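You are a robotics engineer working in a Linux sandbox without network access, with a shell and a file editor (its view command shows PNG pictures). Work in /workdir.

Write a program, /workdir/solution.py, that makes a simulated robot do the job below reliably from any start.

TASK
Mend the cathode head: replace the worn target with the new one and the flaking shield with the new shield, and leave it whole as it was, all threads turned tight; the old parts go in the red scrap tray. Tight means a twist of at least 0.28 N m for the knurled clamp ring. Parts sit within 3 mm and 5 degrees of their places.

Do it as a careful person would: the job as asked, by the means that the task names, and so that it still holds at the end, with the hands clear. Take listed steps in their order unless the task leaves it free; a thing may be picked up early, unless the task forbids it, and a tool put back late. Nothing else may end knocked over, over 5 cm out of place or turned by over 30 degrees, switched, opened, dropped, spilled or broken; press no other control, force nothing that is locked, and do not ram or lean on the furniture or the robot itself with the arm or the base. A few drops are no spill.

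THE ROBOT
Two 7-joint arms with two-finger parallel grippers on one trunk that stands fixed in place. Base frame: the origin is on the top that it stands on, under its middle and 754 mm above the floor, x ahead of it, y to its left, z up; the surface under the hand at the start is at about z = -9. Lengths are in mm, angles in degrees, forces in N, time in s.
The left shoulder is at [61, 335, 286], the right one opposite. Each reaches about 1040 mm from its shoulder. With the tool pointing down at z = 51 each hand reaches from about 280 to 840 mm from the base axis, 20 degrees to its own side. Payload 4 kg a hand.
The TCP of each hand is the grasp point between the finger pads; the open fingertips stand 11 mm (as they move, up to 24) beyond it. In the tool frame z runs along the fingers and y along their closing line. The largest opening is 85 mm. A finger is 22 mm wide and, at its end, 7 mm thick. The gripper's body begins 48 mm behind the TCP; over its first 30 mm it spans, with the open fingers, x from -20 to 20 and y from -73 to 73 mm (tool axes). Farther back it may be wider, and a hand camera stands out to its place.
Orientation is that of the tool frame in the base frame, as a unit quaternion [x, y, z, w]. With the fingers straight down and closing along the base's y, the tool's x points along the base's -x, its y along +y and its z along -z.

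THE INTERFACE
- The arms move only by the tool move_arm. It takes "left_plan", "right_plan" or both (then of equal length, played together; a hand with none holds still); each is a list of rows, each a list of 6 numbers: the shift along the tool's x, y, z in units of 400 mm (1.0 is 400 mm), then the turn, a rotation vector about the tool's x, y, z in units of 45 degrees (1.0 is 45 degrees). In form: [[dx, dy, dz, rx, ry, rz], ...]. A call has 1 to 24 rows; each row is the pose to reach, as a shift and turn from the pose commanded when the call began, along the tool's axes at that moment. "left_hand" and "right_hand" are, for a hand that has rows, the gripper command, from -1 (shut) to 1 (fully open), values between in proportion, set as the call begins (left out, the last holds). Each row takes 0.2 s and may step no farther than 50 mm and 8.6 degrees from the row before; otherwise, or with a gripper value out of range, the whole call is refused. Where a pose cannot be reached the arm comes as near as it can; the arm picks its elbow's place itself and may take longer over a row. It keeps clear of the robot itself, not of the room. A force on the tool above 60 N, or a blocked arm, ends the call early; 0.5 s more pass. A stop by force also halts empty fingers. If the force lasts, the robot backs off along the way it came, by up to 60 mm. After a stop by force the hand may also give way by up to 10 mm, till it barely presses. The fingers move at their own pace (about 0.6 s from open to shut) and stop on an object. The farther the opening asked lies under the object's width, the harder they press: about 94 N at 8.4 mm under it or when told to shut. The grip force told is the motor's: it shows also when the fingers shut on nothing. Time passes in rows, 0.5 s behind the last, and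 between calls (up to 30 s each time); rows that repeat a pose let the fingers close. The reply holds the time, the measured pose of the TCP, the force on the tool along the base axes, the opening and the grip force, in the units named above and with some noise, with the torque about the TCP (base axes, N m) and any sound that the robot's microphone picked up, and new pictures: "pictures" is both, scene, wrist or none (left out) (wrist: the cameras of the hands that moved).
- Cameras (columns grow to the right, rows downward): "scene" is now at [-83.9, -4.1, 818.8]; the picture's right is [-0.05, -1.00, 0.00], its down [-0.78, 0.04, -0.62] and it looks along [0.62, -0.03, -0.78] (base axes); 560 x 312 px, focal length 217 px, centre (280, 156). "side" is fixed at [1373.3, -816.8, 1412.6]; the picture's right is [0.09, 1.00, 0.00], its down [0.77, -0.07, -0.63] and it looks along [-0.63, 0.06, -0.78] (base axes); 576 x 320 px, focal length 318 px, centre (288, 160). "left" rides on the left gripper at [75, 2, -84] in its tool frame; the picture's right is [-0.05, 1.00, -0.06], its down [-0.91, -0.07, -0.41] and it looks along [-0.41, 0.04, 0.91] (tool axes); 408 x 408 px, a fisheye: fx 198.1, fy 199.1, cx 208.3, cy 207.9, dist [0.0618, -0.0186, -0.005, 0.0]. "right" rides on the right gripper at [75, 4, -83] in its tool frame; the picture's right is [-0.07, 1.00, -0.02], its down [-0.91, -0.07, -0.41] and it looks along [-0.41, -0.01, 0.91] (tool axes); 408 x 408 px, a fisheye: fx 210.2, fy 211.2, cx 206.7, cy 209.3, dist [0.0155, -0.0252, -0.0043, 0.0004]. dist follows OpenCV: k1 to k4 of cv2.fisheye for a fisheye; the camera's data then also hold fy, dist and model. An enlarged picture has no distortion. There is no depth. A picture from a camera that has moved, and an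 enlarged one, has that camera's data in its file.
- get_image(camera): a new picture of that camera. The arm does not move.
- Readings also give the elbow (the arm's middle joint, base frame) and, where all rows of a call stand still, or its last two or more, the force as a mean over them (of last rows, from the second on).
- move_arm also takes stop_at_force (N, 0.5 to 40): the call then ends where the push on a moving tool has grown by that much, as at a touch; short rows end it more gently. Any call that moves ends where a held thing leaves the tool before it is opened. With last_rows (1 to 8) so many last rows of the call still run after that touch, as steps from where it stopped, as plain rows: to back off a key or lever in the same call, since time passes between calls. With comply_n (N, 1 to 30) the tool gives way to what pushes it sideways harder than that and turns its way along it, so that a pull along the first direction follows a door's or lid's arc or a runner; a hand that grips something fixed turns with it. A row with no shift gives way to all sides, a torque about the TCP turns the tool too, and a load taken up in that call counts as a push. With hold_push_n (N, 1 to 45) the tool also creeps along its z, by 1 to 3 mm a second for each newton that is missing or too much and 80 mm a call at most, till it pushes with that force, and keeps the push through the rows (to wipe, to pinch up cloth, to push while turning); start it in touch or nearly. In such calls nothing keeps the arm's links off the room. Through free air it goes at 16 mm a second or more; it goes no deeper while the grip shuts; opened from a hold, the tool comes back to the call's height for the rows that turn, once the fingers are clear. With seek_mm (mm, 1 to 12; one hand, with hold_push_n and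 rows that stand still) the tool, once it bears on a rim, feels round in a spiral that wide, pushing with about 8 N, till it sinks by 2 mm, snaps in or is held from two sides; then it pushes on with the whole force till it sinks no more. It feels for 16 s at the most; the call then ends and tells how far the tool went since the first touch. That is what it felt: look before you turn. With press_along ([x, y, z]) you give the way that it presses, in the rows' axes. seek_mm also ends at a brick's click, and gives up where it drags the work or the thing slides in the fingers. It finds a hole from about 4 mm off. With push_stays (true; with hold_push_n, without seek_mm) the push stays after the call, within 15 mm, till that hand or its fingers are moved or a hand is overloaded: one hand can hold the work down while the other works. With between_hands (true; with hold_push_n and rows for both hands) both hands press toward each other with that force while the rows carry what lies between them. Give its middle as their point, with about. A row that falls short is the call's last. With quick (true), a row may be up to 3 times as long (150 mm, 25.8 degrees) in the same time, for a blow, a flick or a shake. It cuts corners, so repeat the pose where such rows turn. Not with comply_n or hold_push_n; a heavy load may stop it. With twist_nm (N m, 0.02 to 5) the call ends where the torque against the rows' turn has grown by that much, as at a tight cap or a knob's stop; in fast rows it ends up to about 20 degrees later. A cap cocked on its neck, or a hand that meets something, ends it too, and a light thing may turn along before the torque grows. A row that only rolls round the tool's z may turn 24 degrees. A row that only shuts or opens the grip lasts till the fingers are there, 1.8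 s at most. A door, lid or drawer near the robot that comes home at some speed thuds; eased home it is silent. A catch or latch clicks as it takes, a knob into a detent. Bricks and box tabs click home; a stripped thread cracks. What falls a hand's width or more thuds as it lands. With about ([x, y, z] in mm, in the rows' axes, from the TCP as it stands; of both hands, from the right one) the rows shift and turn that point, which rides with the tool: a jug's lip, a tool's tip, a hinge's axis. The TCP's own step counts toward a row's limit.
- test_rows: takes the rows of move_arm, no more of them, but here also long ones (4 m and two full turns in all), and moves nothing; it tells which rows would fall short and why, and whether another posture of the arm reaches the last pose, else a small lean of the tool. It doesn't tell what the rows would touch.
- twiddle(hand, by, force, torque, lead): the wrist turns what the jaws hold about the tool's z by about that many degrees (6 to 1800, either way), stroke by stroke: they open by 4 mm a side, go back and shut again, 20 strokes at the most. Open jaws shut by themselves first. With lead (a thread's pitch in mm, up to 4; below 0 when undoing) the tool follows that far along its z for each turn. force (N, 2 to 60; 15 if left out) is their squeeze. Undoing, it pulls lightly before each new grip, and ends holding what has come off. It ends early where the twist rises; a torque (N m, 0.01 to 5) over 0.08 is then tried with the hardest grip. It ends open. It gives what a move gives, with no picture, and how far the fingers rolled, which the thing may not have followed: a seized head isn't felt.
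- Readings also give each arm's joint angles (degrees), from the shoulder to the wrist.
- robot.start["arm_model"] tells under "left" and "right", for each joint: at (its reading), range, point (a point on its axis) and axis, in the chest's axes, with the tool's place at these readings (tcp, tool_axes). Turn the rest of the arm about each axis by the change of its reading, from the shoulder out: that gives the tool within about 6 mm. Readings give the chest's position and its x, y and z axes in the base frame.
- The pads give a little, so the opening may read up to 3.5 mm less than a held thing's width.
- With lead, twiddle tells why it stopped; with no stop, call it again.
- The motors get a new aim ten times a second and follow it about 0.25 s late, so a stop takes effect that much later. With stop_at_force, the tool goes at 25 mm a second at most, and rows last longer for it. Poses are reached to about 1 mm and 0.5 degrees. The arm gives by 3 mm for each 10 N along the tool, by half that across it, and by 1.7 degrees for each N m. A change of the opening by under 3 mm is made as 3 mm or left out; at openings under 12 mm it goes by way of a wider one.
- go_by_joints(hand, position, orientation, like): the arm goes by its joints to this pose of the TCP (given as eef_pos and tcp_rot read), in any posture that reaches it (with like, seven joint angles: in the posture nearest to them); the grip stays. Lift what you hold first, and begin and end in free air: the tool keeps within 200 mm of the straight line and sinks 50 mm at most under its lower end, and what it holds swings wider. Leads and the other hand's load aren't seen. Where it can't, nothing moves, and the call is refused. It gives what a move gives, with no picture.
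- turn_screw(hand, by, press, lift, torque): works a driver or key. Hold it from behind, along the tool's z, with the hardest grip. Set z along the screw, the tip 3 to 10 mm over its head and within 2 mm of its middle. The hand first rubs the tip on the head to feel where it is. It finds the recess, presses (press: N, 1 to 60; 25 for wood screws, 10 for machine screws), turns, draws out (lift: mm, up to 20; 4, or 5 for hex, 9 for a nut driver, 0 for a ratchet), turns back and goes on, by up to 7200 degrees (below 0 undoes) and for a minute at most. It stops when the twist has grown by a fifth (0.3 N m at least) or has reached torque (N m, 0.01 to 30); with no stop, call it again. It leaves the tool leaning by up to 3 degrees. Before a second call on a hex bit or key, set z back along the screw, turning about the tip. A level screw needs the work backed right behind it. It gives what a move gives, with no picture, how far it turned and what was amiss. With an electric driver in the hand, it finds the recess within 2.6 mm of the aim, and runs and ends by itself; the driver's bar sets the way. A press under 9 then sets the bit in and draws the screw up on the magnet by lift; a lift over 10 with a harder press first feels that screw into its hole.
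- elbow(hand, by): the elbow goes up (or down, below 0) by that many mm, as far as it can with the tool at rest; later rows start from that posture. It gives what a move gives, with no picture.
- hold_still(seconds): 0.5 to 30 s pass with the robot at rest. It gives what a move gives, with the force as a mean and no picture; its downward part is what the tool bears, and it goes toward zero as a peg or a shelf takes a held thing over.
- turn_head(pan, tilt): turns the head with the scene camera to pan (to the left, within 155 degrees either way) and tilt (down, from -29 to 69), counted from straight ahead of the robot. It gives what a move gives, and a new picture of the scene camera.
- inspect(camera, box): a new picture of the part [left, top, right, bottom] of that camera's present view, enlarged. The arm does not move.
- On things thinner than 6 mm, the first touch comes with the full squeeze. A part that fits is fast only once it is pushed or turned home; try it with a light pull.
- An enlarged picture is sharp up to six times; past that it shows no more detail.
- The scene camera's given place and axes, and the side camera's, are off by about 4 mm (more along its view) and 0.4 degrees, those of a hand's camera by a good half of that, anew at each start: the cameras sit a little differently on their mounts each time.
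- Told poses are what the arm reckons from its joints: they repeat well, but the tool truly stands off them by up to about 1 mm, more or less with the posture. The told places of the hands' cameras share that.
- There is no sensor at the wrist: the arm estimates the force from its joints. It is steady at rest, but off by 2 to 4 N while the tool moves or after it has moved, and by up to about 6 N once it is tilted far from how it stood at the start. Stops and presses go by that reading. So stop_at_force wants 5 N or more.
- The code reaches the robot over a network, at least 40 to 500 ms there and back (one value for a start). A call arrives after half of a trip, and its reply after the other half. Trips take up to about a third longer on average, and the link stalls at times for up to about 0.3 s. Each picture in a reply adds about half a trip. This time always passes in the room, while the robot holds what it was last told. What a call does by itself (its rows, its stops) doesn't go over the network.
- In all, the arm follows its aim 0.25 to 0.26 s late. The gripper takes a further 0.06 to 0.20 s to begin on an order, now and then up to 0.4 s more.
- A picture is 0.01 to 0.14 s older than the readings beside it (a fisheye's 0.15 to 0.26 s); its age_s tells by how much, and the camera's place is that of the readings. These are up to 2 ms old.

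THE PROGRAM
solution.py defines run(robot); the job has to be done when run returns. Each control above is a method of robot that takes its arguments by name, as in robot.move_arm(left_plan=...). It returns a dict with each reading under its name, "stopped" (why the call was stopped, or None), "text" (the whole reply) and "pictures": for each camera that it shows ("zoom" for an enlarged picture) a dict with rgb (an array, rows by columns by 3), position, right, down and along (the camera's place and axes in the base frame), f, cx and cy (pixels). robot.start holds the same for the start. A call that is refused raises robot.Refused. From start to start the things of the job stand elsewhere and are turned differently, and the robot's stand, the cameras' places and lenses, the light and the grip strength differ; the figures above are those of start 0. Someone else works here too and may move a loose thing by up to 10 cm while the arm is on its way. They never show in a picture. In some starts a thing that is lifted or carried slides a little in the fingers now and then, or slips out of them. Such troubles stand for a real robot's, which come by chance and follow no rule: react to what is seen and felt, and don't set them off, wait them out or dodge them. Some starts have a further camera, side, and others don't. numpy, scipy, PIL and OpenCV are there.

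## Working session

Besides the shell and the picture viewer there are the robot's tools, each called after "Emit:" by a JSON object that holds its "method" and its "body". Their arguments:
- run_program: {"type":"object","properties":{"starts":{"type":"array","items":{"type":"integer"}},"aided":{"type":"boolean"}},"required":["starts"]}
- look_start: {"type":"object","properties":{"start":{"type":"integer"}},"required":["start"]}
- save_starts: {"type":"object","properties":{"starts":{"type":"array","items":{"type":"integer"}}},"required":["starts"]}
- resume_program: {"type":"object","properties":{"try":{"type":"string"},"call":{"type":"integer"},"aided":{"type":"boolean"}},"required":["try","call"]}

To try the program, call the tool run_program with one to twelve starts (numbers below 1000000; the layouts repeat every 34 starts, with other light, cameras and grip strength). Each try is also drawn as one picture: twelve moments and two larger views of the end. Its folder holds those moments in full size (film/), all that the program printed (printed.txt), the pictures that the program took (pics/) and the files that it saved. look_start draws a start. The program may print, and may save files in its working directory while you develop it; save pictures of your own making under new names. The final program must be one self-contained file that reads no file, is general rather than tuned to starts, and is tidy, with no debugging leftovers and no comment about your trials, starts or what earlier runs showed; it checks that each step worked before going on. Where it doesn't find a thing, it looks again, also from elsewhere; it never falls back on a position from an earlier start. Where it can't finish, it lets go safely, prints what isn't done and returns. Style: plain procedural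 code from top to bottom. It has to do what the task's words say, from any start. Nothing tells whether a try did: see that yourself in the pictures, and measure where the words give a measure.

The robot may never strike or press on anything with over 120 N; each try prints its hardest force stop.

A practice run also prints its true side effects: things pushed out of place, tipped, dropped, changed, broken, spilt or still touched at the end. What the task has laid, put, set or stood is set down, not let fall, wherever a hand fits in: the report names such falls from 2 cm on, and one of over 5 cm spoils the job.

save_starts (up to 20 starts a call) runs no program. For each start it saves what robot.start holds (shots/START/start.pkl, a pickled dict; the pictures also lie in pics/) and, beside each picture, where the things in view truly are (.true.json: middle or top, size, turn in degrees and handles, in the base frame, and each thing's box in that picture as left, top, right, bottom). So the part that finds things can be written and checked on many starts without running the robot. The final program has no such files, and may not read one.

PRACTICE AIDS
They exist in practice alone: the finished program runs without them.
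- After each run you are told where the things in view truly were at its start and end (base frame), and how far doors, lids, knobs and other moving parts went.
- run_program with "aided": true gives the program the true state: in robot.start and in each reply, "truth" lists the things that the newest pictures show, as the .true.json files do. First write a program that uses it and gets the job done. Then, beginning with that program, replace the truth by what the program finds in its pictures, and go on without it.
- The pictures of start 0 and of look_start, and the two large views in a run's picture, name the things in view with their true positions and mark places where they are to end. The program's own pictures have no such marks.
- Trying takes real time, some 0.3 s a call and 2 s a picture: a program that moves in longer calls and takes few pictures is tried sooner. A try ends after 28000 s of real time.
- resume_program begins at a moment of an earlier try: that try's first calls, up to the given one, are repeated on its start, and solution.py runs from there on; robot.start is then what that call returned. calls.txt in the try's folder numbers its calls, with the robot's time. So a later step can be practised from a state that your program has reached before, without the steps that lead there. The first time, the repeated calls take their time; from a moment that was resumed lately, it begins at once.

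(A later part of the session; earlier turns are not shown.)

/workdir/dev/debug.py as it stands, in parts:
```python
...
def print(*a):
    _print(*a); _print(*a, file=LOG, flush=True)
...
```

Emit:
{"method": "run_program", "body": {"starts": [0,1,7,11], "aided": true}}

```text
start 0: the program ran to its end; ended at 376 s after 201 calls; force stops 0; side effects: none; picture: runs/016_start0/film.png
truly, at the start (base frame, mm): cathode head middle [712.0, -75.0, 19.0], turned -6.0 degrees; new target middle [488.0, -87.0, 4.0], turned -89.0 degrees; knurled clamp ring middle [712.0, -75.0, 41.0], turned -6.0 degrees; new shield middle [549.0, -220.0, 13.0], turned -23.0 degrees; worn target middle [712.0, -75.0, 43.0], turned -6.0 degrees; flaking shield middle [712.0, -75.0, 35.0], turned -6.0 degrees; scrap tray top [892.0, -109.0, 3.0], turned 180.0 degrees; blue lab t-shirt middle [205.0, -58.0, 34.0], its own corners (two of the hem, then the upper outer ends) [[299.0, -61.0, -6.0], [192.0, -76.0, -8.0], [300.0, 61.0, 2.0], [267.0, -125.0, -8.0]], the middle of its top edge [99.0, -13.0, -5.0], 12% lying open; sputter leaflet middle [760.0, 205.0, 114.0], turned -7.0 degrees; sputter head kit board middle [714.0, -42.0, -5.0], turned -7.0 degrees
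truly, at the end (base frame, mm): cathode head middle [712.0, -76.0, 19.0], turned -6.0 degrees; new target middle [488.0, -87.0, 4.0], turned -89.0 degrees; knurled clamp ring middle [584.0, 4.0, 9.0], turned -115.0 degrees; new shield middle [549.0, -220.0, 13.0], turned -23.0 degrees; worn target middle [740.0, -50.0, 31.0], turned -73.0 degrees; flaking shield middle [912.0, -98.0, 25.0], turned -13.0 degrees; scrap tray top [892.0, -109.0, 3.0], turned 180.0 degrees
Trying again: the flange was not felt
Trying again: the flange was not felt
Trying again: the worn target is not in the fingers
Stopped because the worn target is nowhere to be seen. Not done: the worn target is in the tray; the new target is in; the clamp ring is on; the clamp ring is tight; the new shield is on

start 1: the program ran to its end; ended at 452 s after 232 calls; force stops 0; side effects: none; picture: runs/016_start1/film.png
truly, at the start (base frame, mm): cathode head middle [734.0, -90.0, 27.0], turned 22.0 degrees; new target middle [713.0, -267.0, 11.0], turned 70.0 degrees; new shield middle [461.0, -171.0, 29.0], turned 10.0 degrees; worn target middle [734.0, -90.0, 54.0], turned 22.0 degrees; flaking shield middle [734.0, -90.0, 44.0], turned 22.0 degrees; scrap tray top [907.0, -212.0, 9.0], turned 166.0 degrees; sputter leaflet middle [769.0, 131.0, 129.0], turned -13.0 degrees; sputter head kit board middle [707.0, -122.0, 1.0], turned -11.0 degrees; blue lab t-shirt middle [205.0, -73.0, 41.0], its own corners (two of the hem, then the upper outer ends) [[298.0, -86.0, 1.0], [190.0, -90.0, -1.0], [311.0, 35.0, 9.0], [259.0, -147.0, -2.0]], the middle of its top edge [104.0, -18.0, 2.0], 12% lying open
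truly, at the end (base frame, mm): cathode head middle [734.0, -90.0, 27.0], turned 22.0 degrees; new target middle [735.0, -90.0, 54.0], turned 129.0 degrees; knurled clamp ring middle [734.0, -90.0, 51.0], turned -71.0 degrees; new shield middle [734.0, -90.0, 44.0], turned -37.0 degrees; worn target middle [860.0, -220.0, 15.0], turned 25.0 degrees; flaking shield middle [928.0, -217.0, 33.0], turned 13.0 degrees; scrap tray top [907.0, -212.0, 9.0], turned 166.0 degrees

start 7: the program ran to its end; ended at 484 s after 230 calls; force stops 0; side effects: none; picture: runs/016_start7/film.png
truly, at the start (base frame, mm): cathode head middle [303.0, -362.0, 23.0], turned -74.0 degrees; new target middle [195.0, -245.0, 7.0], turned -95.0 degrees; knurled clamp ring middle [303.0, -362.0, 44.0], turned -74.0 degrees; new shield middle [183.0, -176.0, 24.0], turned 98.0 degrees; worn target middle [303.0, -362.0, 47.0], turned -74.0 degrees; flaking shield middle [303.0, -362.0, 38.0], turned -74.0 degrees; scrap tray top [252.0, -596.0, 6.0], turned 97.0 degrees; sputter leaflet middle [561.0, -389.0, 117.0], turned -91.0 degrees; sputter head kit board middle [303.0, -376.0, -2.0], turned -92.0 degrees; blue lab t-shirt middle [247.0, 122.0, 38.0], its own corners (two of the hem, then the upper outer ends) [[254.0, 28.0, -2.0], [228.0, 133.0, -4.0], [375.0, 39.0, 6.0], [186.0, 53.0, -5.0]], the middle of its top edge [281.0, 232.0, -1.0], 12% lying open; red scrap tray middle [252.0, -596.0, 12.0], turned 97.0 degrees
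truly, at the end (base frame, mm): cathode head middle [302.0, -364.0, 23.0], turned -75.0 degrees; new target middle [302.0, -364.0, 47.0], turned -180.0 degrees; knurled clamp ring middle [302.0, -364.0, 44.0], turned 59.0 degrees; new shield middle [302.0, -364.0, 38.0], turned 39.0 degrees; worn target middle [219.0, -545.0, 11.0], turned -105.0 degrees; flaking shield middle [272.0, -639.0, 28.0], turned -122.0 degrees; scrap tray top [252.0, -596.0, 6.0], turned 97.0 degrees

start 11: the program ran to its end; ended at 486 s after 248 calls; force stops 0; side effects: none; picture: runs/016_start11/film.png
truly, at the start (base frame, mm): cathode head middle [669.0, 110.0, 24.0], turned 28.0 degrees; new target middle [702.0, -64.0, 9.0], turned -60.0 degrees; knurled clamp ring middle [669.0, 110.0, 46.0], turned 28.0 degrees; new shield middle [540.0, -53.0, 26.0], turned 118.0 degrees; worn target middle [669.0, 110.0, 48.0], turned 28.0 degrees; flaking shield middle [669.0, 110.0, 40.0], turned 28.0 degrees; scrap tray top [933.0, 50.0, 8.0], turned 26.0 degrees; blue lab t-shirt middle [187.0, -23.0, 40.0], its own corners (two of the hem, then the upper outer ends) [[280.0, -7.0, 0.0], [178.0, -43.0, -2.0], [257.0, 112.0, 8.0], [261.0, -77.0, -3.0]], the middle of its top edge [74.0, 0.0, 1.0], 12% lying open; sputter leaflet middle [665.0, 340.0, 120.0], turned 5.0 degrees
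truly, at the end (base frame, mm): cathode head middle [671.0, 110.0, 24.0], turned 27.0 degrees; new target middle [671.0, 110.0, 48.0], turned -49.0 degrees; knurled clamp ring middle [671.0, 110.0, 46.0], turned -39.0 degrees; new shield middle [671.0, 110.0, 40.0], turned 137.0 degrees; worn target middle [887.0, 43.0, 13.0], turned 28.0 degrees; flaking shield middle [971.0, 60.0, 30.0], turned 47.0 degrees; scrap tray top [934.0, 49.0, 8.0], turned 26.0 degrees
```

```bash
cd /workdir && cat > dev/lg.sh <<'E'
#!/bin/bash
# usage: lg.sh run from to [exclude-regex]
r=/workdir/runs/${1/_/_start}
awk -v a=$2 -v b=$3 '($1+0>=a && $1+0<=b && $1 ~ /^[0-9]+$/){p=1} ($1 ~ /^[0-9]+$/ && ($1+0>b || $1+0<a)){p=0} p' $r/log.txt | grep -v "${4:-XXXX}" | sed 's/stopped in row/row/; s/(right hand)//; s/(left hand)//; s/spot_in view//; s/the force on the tool changed by as much as was asked.*now l[a-z]*/FORCE/; s/the torque grew by the amount asked.*/TWIST/; s/the force on the tool changed.*now l*/FORCE/; s/  */ /g; s/\[ /[/g' | cut -c1-${W:-190}
E
chmod +x dev/lg.sh; grep -n "Trying\|calibrate" runs/016_start0/log.txt | cut -c1-150; n=$(grep "> scrap worn" runs/016_start0/log.txt | head -1 | awk '{print $1}'); dev/lg.sh 016_0 $n $((n+24)) plan_grip; grep -h "calibrate\|lower_onto\|heard\|END" runs/016_start{1,7,11}/log.txt | sed 's/stopped in.*heard/heard/; s/  */ /g' | cut -c1-170
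```

```text
10:Trying again: the flange was not felt
18:Trying again: the flange was not felt
26:  56   136  calibrate right -> None trim [ 1.27  0.11  9.61 -0.19  0.16  0.12] scale 0.9837 floor -1.8 bal [0.99 0.94 1.07]
112:Trying again: the worn target is not in the fingers
 143 306 > scrap worn target
 146 310 sight_tray right -> None {[888.09 -109.67 0. ],[71.25 60. ],180.00}
 146 310 > fetch worn target place_in_tray
 146 310 > sight right head
 148 313 head [711.46 -75.84 11.99] 40 -> True [711.96 -76.2 11.92] tilt 0.0 q [1.0] TRUE [712.0, -76.0] [-1.0, 40.0] tilt 0 yaw -6.0
 150 317 worn target [711.95 -76.19 48.31] 16 -> True [711.25 -76.25 48.2 ] tilt 0.0 q [0.99] TRUE [712.0, -76.0] [38.0, 49.0] tilt 0 yaw -7.0
 152 319 move {'stop_at_f': '8'} [711.5, -75.9, 64.7] R(az21,lean0.3) F [-1.9, 1.8, 0.8] T 0.21 w 50.4 g 0.0 
 153 320 move {'right_han': '-0.24'} [711.5, -75.8, 65.2] R(az21,lean0.3) F [-1.0, 2.7, 1.2] T 0.19 w 36.7 g 37.1 
 155 323 move {'stop_at_f': '10'} [711.2, -76.8, 77.2] R(az21,lean0.3) F [-1.7, 1.9, -1.1] T 0.01 w 36.7 g 36.9 
 156 325 head [711.96 -76.2 11.92] 12 -> True [711.77 -75.9 12.08] tilt 0.2 q [0.72] TRUE [712.0, -76.0] [-1.0, 40.0] tilt 0 yaw -6.0
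 158 326 measure_hold right -> True (worn target,[-0.34 0.12 17.1 ],[0. 0. -1.]) q [0.95] w 36.7
 158 326 > set_down right [855.09 -130.67 13.05]
 159 326 move {} [757.9, -95.2, 77.7] R(az19,lean6.0) F [-2.3, 2.9, -0.1] T -0.09 w 32.4 g 0.2 row 6 : the held thing left the tool; the commanded pose is now the measured one
 160 328 move {'right_han': '0.19'} [757.9, -95.2, 77.6] R(az19,lean6.1) F [-2.2, 2.5, -0.2] T -0.07 w 50.4 g 0.1 
Trying again: the worn target is not in the fingers
 160 330 > scrap worn target
 163 334 sight_tray right -> None {[888.09 -108.42 0. ],[71.25 60. ],180.00}
 163 334 > fetch worn target place_in_tray
 163 334 > sight right worn target
 165 336 worn target [759.35 -95. 9.05] 40 -> False TRUE [740.0, -50.0] [9.0, 52.0] tilt 90 yaw -73.0
 166 336 worn target [759.35 -95. 9.05] 150 -> False TRUE [740.0, -50.0] [9.0, 52.0] tilt 90 yaw -73.0
 166 336 > survey
 26 65 calibrate right -> None trim [ 2.07 0.27 2.13 0.02 0.01 -0.06] scale 1.0747 floor 6.9 bal [0.86 0.99 1.2 ]
 37 82 move {} [730.0, -91.9, 64.6] R(az19,lean32.1) F [-2.3, -2.1, -0.9] T -0.18 w 63.1 g 68.4 heard: pop
 146 279 lower_onto_head right new target [0. 0. 0.] -> -0.17 
 164 307 lower_onto_head right clamp ring [0. 0. 0.] -> 3.09 
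 224 436 lower_onto_head right new shield [0. 0. 0.] -> 1.81 
 226 438 move {'stop_at_f': '26'} [734.3, -90.4, 62.4] R(az-25,lean1.4) F [-8.6, -4.1, 29.2] T -0.06 w 62.9 g 67.9 heard: snap
 232 452 END cpu 22
 26 69 calibrate right -> None trim [-1.43 0.1 -2.47 0.03 -0.01 0.05] scale 0.9795 floor 3.4 bal [0.89 1.02 1.12]
 36 87 move {} [303.2, -362.3, 60.2] R(az-8,lean0.3) F [-2.0, -0.8, -1.5] T -0.24 w 57.6 g 85.7 heard: pop
 140 288 lower_onto_head right new target [0. 0. 0.] -> -0.65 
 158 320 lower_onto_head right clamp ring [0. 0. 0.] -> 2.35 
 223 470 lower_onto_head right new shield [0. 0. 0.] -> 1.28 
 225 472 move {'stop_at_f': '26'} [303.0, -363.9, 58.3] R(az-8,lean8.8) F [-0.4, -1.0, 0.6] T -0.13 w 57.6 g 86.3 heard: snap
 230 484 END cpu 21
 26 66 calibrate left -> None trim [-0.57 2.15 2.49 0.01 -0.02 0. ] scale 0.9728 floor 3.2 bal [0.91 0.96 1.16]
 36 82 move {} [663.5, 113.8, 58.0] R(az-20,lean44.8) F [-1.3, -1.4, 1.8] T -0.03 w 56.8 g 74.4 heard: pop
 156 294 lower_onto_head left new target [0. 0. 0.] -> -0.62 
 174 322 lower_onto_head left clamp ring [0. 0. 0.] -> 3.42 
 239 467 lower_onto_head left new shield [0. 0. 0.] -> 1.58 
 242 472 move {'stop_at_f': '40'} [670.6, 110.2, 55.0] R(az-19,lean2.0) F [-21.8, 8.6, 42.1] T 0.17 w 57.3 g 75.1 heard: snap
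 248 486 END cpu 22
```

```bash
cd /workdir && cat > dev/qs.py <<'E'
import sys,re,glob,collections
import numpy as np
Q=collections.defaultdict(list); F=collections.Counter()
for pat in sys.argv[1:]:
  for f in glob.glob(f'/workdir/runs/{pat}_start*/log.txt'):
    for l in open(f):
        m=re.search(r'spot_in view ([a-z ]+?) [\[(].* (\d+)(?: \S+)? -> (True|False)(?:.*q \[(.*?)\])?',l)
        if m:
            if m[3]=='True': Q[m[1],m[2]].append(float(m[4] or 0))
            else: F[m[1],m[2]]+=1
        m=re.search(r'measure_hold \w+ -> (\w+) \(([a-z ]+),.*q \[(.*?)\]',l)
        if m:
            if m[1]=='True': Q[m[2],'held'].append(float(m[3] or 0))
            else: F[m[2],'held']+=1
for k in sorted(set(Q)|set(F)): print(k,len(Q[k]),sorted(Q[k])[:4],np.median(Q[k]) if Q[k] else '','fails',F[k])
E
python dev/qs.py 016; dev/lg.sh 016_11 176 243 "spot_in\|plan_grip\|left_hand"
```

```text
('clamp ring', '16') 7 [0.8, 0.86, 0.88, 0.89] 0.89 fails 0
('clamp ring', '40') 3 [1.0, 1.0, 1.0] 1.0 fails 0
('clamp ring', 'held') 14 [0.89, 0.89, 0.89, 0.9] 0.91 fails 0
('flaking shield', '16') 4 [0.91, 0.92, 0.97, 1.0] 0.9450000000000001 fails 0
('flaking shield', '50') 4 [0.81, 0.85, 0.85, 0.93] 0.85 fails 0
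('flaking shield', 'held') 10 [0.7, 0.75, 0.82, 0.83] 0.83 fails 0
('head', '12') 20 [0.64, 0.67, 0.67, 0.68] 0.765 fails 1
('head', '14') 60 [0.61, 0.62, 0.65, 0.65] 0.68 fails 0
('head', '20') 27 [0.81, 0.82, 0.85, 0.86] 0.96 fails 0
('head', '40') 18 [1.0, 1.0, 1.0, 1.0] 1.0 fails 0
('new shield', '16') 3 [0.85, 0.93, 0.95] 0.93 fails 0
('new shield', '40') 3 [0.78, 0.97, 0.99] 0.97 fails 0
('new shield', 'held') 6 [0.72, 0.74, 0.75, 0.76] 0.755 fails 0
('new target', '16') 3 [0.82, 1.0, 1.0] 1.0 fails 0
('new target', '40') 3 [1.0, 1.0, 1.0] 1.0 fails 0
('new target', 'held') 6 [0.77, 0.86, 0.87, 0.87] 0.87 fails 0
('worn target', '150') 0 []  fails 1
('worn target', '16') 4 [0.96, 0.98, 0.99, 1.0] 0.985 fails 0
('worn target', '230') 0 []  fails 5
('worn target', '40') 0 []  fails 1
('worn target', '50') 3 [1.0, 1.0, 1.0] 1.0 fails 0
('worn target', '60') 0 []  fails 5
('worn target', 'held') 7 [0.94, 0.95, 0.95, 0.95] 0.95 fails 0
 177 325 seat_error left clamp ring -> (3.85,0.21,0.39) 
 177 325 > tighten_ring
 180 327 seat_error left clamp ring -> (3.69,0.13,0.25) 
 182 328 move {'stop_at_f': '8'} [668.9, 111.3, 65.7] R(az-20,lean0.5) F [-0.8, -0.6, 2.1] T 0.1 w 61.6 g 0.1 
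 185 334 seat_error left clamp ring -> (3.48,0.03,0.02) 
 188 336 move {'hold_push': '10', 'twist_nm': '0.35'} [668.7, 110.5, 64.3] R(az-152,lean0.4) F [-6.5, 2.2, 11.0] T 0.07 w 48.3 g 46.1 
 191 351 seat_error left clamp ring -> (2.85,0.04,0.10) 
 194 354 move {'hold_push': '10', 'twist_nm': '0.35'} [669.2, 110.9, 63.7] R(az-152,lean0.0) F [-4.9, 1.3, 9.7] T 0.22 w 48.3 g 46.2 
 197 370 seat_error left clamp ring -> (2.17,0.07,0.08) 
 200 372 move {'hold_push': '10', 'twist_nm': '0.35'} [669.1, 110.6, 62.9] R(az-152,lean0.2) F [-4.2, 1.9, 8.7] T 0.07 w 48.3 g 46.1 
 203 388 seat_error left clamp ring -> (1.41,0.10,0.04) 
 206 390 move {'hold_push': '10', 'twist_nm': '0.35'} [668.4, 110.3, 61.9] R(az-152,lean0.2) F [-5.4, -0.1, 9.8] T 0.15 w 48.3 g 45.4 
 209 407 seat_error left clamp ring -> (0.70,0.05,0.09) 
 212 409 move {'hold_push': '10', 'twist_nm': '0.35'} [669.4, 110.9, 62.3] R(az-109,lean0.1) F [-2.4, -2.1, 1.1] T 0.04 w 48.3 g 46.7 row 21 : TWIST
 215 424 seat_error left clamp ring -> (0.12,0.02,0.15) 
 218 426 move {'hold_push': '20', 'twist_nm': '0.65'} [669.8, 110.9, 62.3] R(az101,lean0.3) F [-9.5, 1.5, 20.3] T 0.46 w 48.3 g 94.4 
 219 430 move {'hold_push': '20', 'twist_nm': '0.65'} [669.8, 110.8, 62.3] R(az99,lean0.3) F [0.2, 1.2, 1.5] T 0.25 w 48.3 g 94.5 row 9 : TWIST
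 222 436 seat_error left clamp ring -> (0.21,0.18,0.17) 
 223 438 > mount new shield 7.00
 223 438 > fetch new shield place_on_head
 223 438 > sight left new shield
 229 448 move {'stop_at_f': '8'} [541.4, -51.3, 43.1] R(az-39,lean1.3) F [-1.4, 0.1, 1.9] T 0.18 w 70.4 g 0.0 
 232 452 measure_hold left -> True (new shield,[0.41 -1.17 -3.89],[0.03 -0.01 -1. ]) q [0.81] w 57.3
 234 457 measure_hold left -> True (new shield,[0.25 -0.62 -4.4 ],[0.03 -0.01 -1. ]) q [0.85] w 57.3
 238 460 move {'stop_at_f': '6'} [669.4, 110.0, 61.7] R(az-20,lean1.5) F [-1.4, 0.9, 0.8] T 0.02 w 57.3 g 73.9 
 239 465 move {'stop_at_f': '6'} [669.8, 110.3, 58.1] R(az-20,lean1.5) F [-2.0, 0.4, 2.4] T 0.04 w 57.3 g 73.6 row 7 : FORCE
 239 467 lower_onto_head left new shield [0. 0. 0.] -> 1.58 
 240 467 move {'stop_at_f': '14'} [669.8, 110.2, 58.1] R(az-20,lean1.5) F [-2.4, -0.4, 2.9] T 0.05 w 57.3 g 73.4 row 7 : FORCE
 241 470 move {'stop_at_f': '26'} [670.1, 110.2, 57.7] R(az-20,lean1.4) F [-10.1, 2.6, 21.4] T 0.05 w 57.3 g 74.0 
 242 472 move {'stop_at_f': '40'} [670.6, 110.2, 55.0] R(az-19,lean2.0) F [-21.8, 8.6, 42.1] T 0.17 w 57.3 g 75.1 heard: snap
 242 475 > release left
```

```bash
cd /workdir && for r in 1 7 11; do grep "hold_push': '[12]0\|seat_error.*clamp" runs/016_start$r/log.txt | tail -7 | sed 's/  */ /g; s/stopped in//' | cut -c1-175; grep "view head" runs/016_start$r/log.txt | tail -7 | awk '{printf "%s:%s ",$1,$NF}'; echo; done
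```

```text
 190 357 move {'hold_push': '10', 'twist_nm': '0.35'} [734.0, -90.6, 69.4] R(az-112,lean0.0) F [-5.3, -1.9, 9.6] T -0.15 w 53.6 g 40.5 
 193 373 seat_error right clamp ring -> (0.65,0.07,0.27) 
 196 375 move {'hold_push': '10', 'twist_nm': '0.35'} [734.2, -90.6, 68.5] R(az-102,lean0.1) F [0.3, 0.0, 0.3] T -0.28 w 53.6 g 41.2  row 23 (right hand): the torque grew by t
 199 390 seat_error right clamp ring -> (0.00,0.01,0.07) 
 202 392 move {'hold_push': '20', 'twist_nm': '0.65'} [734.5, -90.7, 68.0] R(az145,lean0.2) F [-0.7, -0.4, 0.6] T 0.03 w 53.6 g 70.1  row 14 (right hand): the torque grew by t
 203 396 move {'hold_push': '20', 'twist_nm': '0.65'} [734.5, -90.7, 68.0] R(az145,lean0.2) F [-0.3, -0.9, 0.4] T 0.03 w 53.6 g 69.4  row 6 (right hand): the torque grew by th
 206 402 seat_error right clamp ring -> (0.03,0.01,0.16) 
181:22.0 187:22.0 193:22.0 199:22.0 206:22.0 220:22.0 229:22.0 
 190 391 move {'hold_push': '10', 'twist_nm': '0.35'} [301.9, -363.6, 60.5] R(az-140,lean0.2) F [-1.9, 1.6, 9.7] T -0.14 w 48.9 g 52.7 
 193 409 seat_error right clamp ring -> (0.24,0.08,0.03) 
 196 412 move {'hold_push': '10', 'twist_nm': '0.35'} [302.3, -363.0, 59.3] R(az59,lean0.1) F [0.6, -0.9, -0.5] T -0.28 w 48.3 g 51.4  row 9 (right hand): the torque grew by t
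 199 420 seat_error right clamp ring -> (0.14,0.06,0.22) 
 202 423 move {'hold_push': '20', 'twist_nm': '0.65'} [301.9, -363.6, 62.0] R(az115,lean0.2) F [-0.7, 0.7, 0.1] T -0.19 w 48.9 g 89.0  row 16 (right hand): the torque grew by 
 203 427 move {'hold_push': '20', 'twist_nm': '0.65'} [301.8, -363.5, 61.9] R(az115,lean0.4) F [-0.4, -1.1, 0.7] T -0.21 w 48.9 g 88.4  row 7 (right hand): the torque grew by 
 206 433 seat_error right clamp ring -> (0.34,0.27,0.28) 
181:-75.0 187:-75.0 193:-75.0 199:-75.0 206:-75.0 219:-75.0 228:-75.0 
 206 390 move {'hold_push': '10', 'twist_nm': '0.35'} [668.4, 110.3, 61.9] R(az-152,lean0.2) F [-5.4, -0.1, 9.8] T 0.15 w 48.3 g 45.4 
 209 407 seat_error left clamp ring -> (0.70,0.05,0.09) 
 212 409 move {'hold_push': '10', 'twist_nm': '0.35'} [669.4, 110.9, 62.3] R(az-109,lean0.1) F [-2.4, -2.1, 1.1] T 0.04 w 48.3 g 46.7  row 21 (left hand): the torque grew by t
 215 424 seat_error left clamp ring -> (0.12,0.02,0.15) 
 218 426 move {'hold_push': '20', 'twist_nm': '0.65'} [669.8, 110.9, 62.3] R(az101,lean0.3) F [-9.5, 1.5, 20.3] T 0.46 w 48.3 g 94.4 
 219 430 move {'hold_push': '20', 'twist_nm': '0.65'} [669.8, 110.8, 62.3] R(az99,lean0.3) F [0.2, 1.2, 1.5] T 0.25 w 48.3 g 94.5  row 9 (left hand): the torque grew by the am
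 222 436 seat_error left clamp ring -> (0.21,0.18,0.17) 
197:27.0 203:27.0 209:27.0 215:27.0 222:27.0 235:27.0 245:27.0 
```

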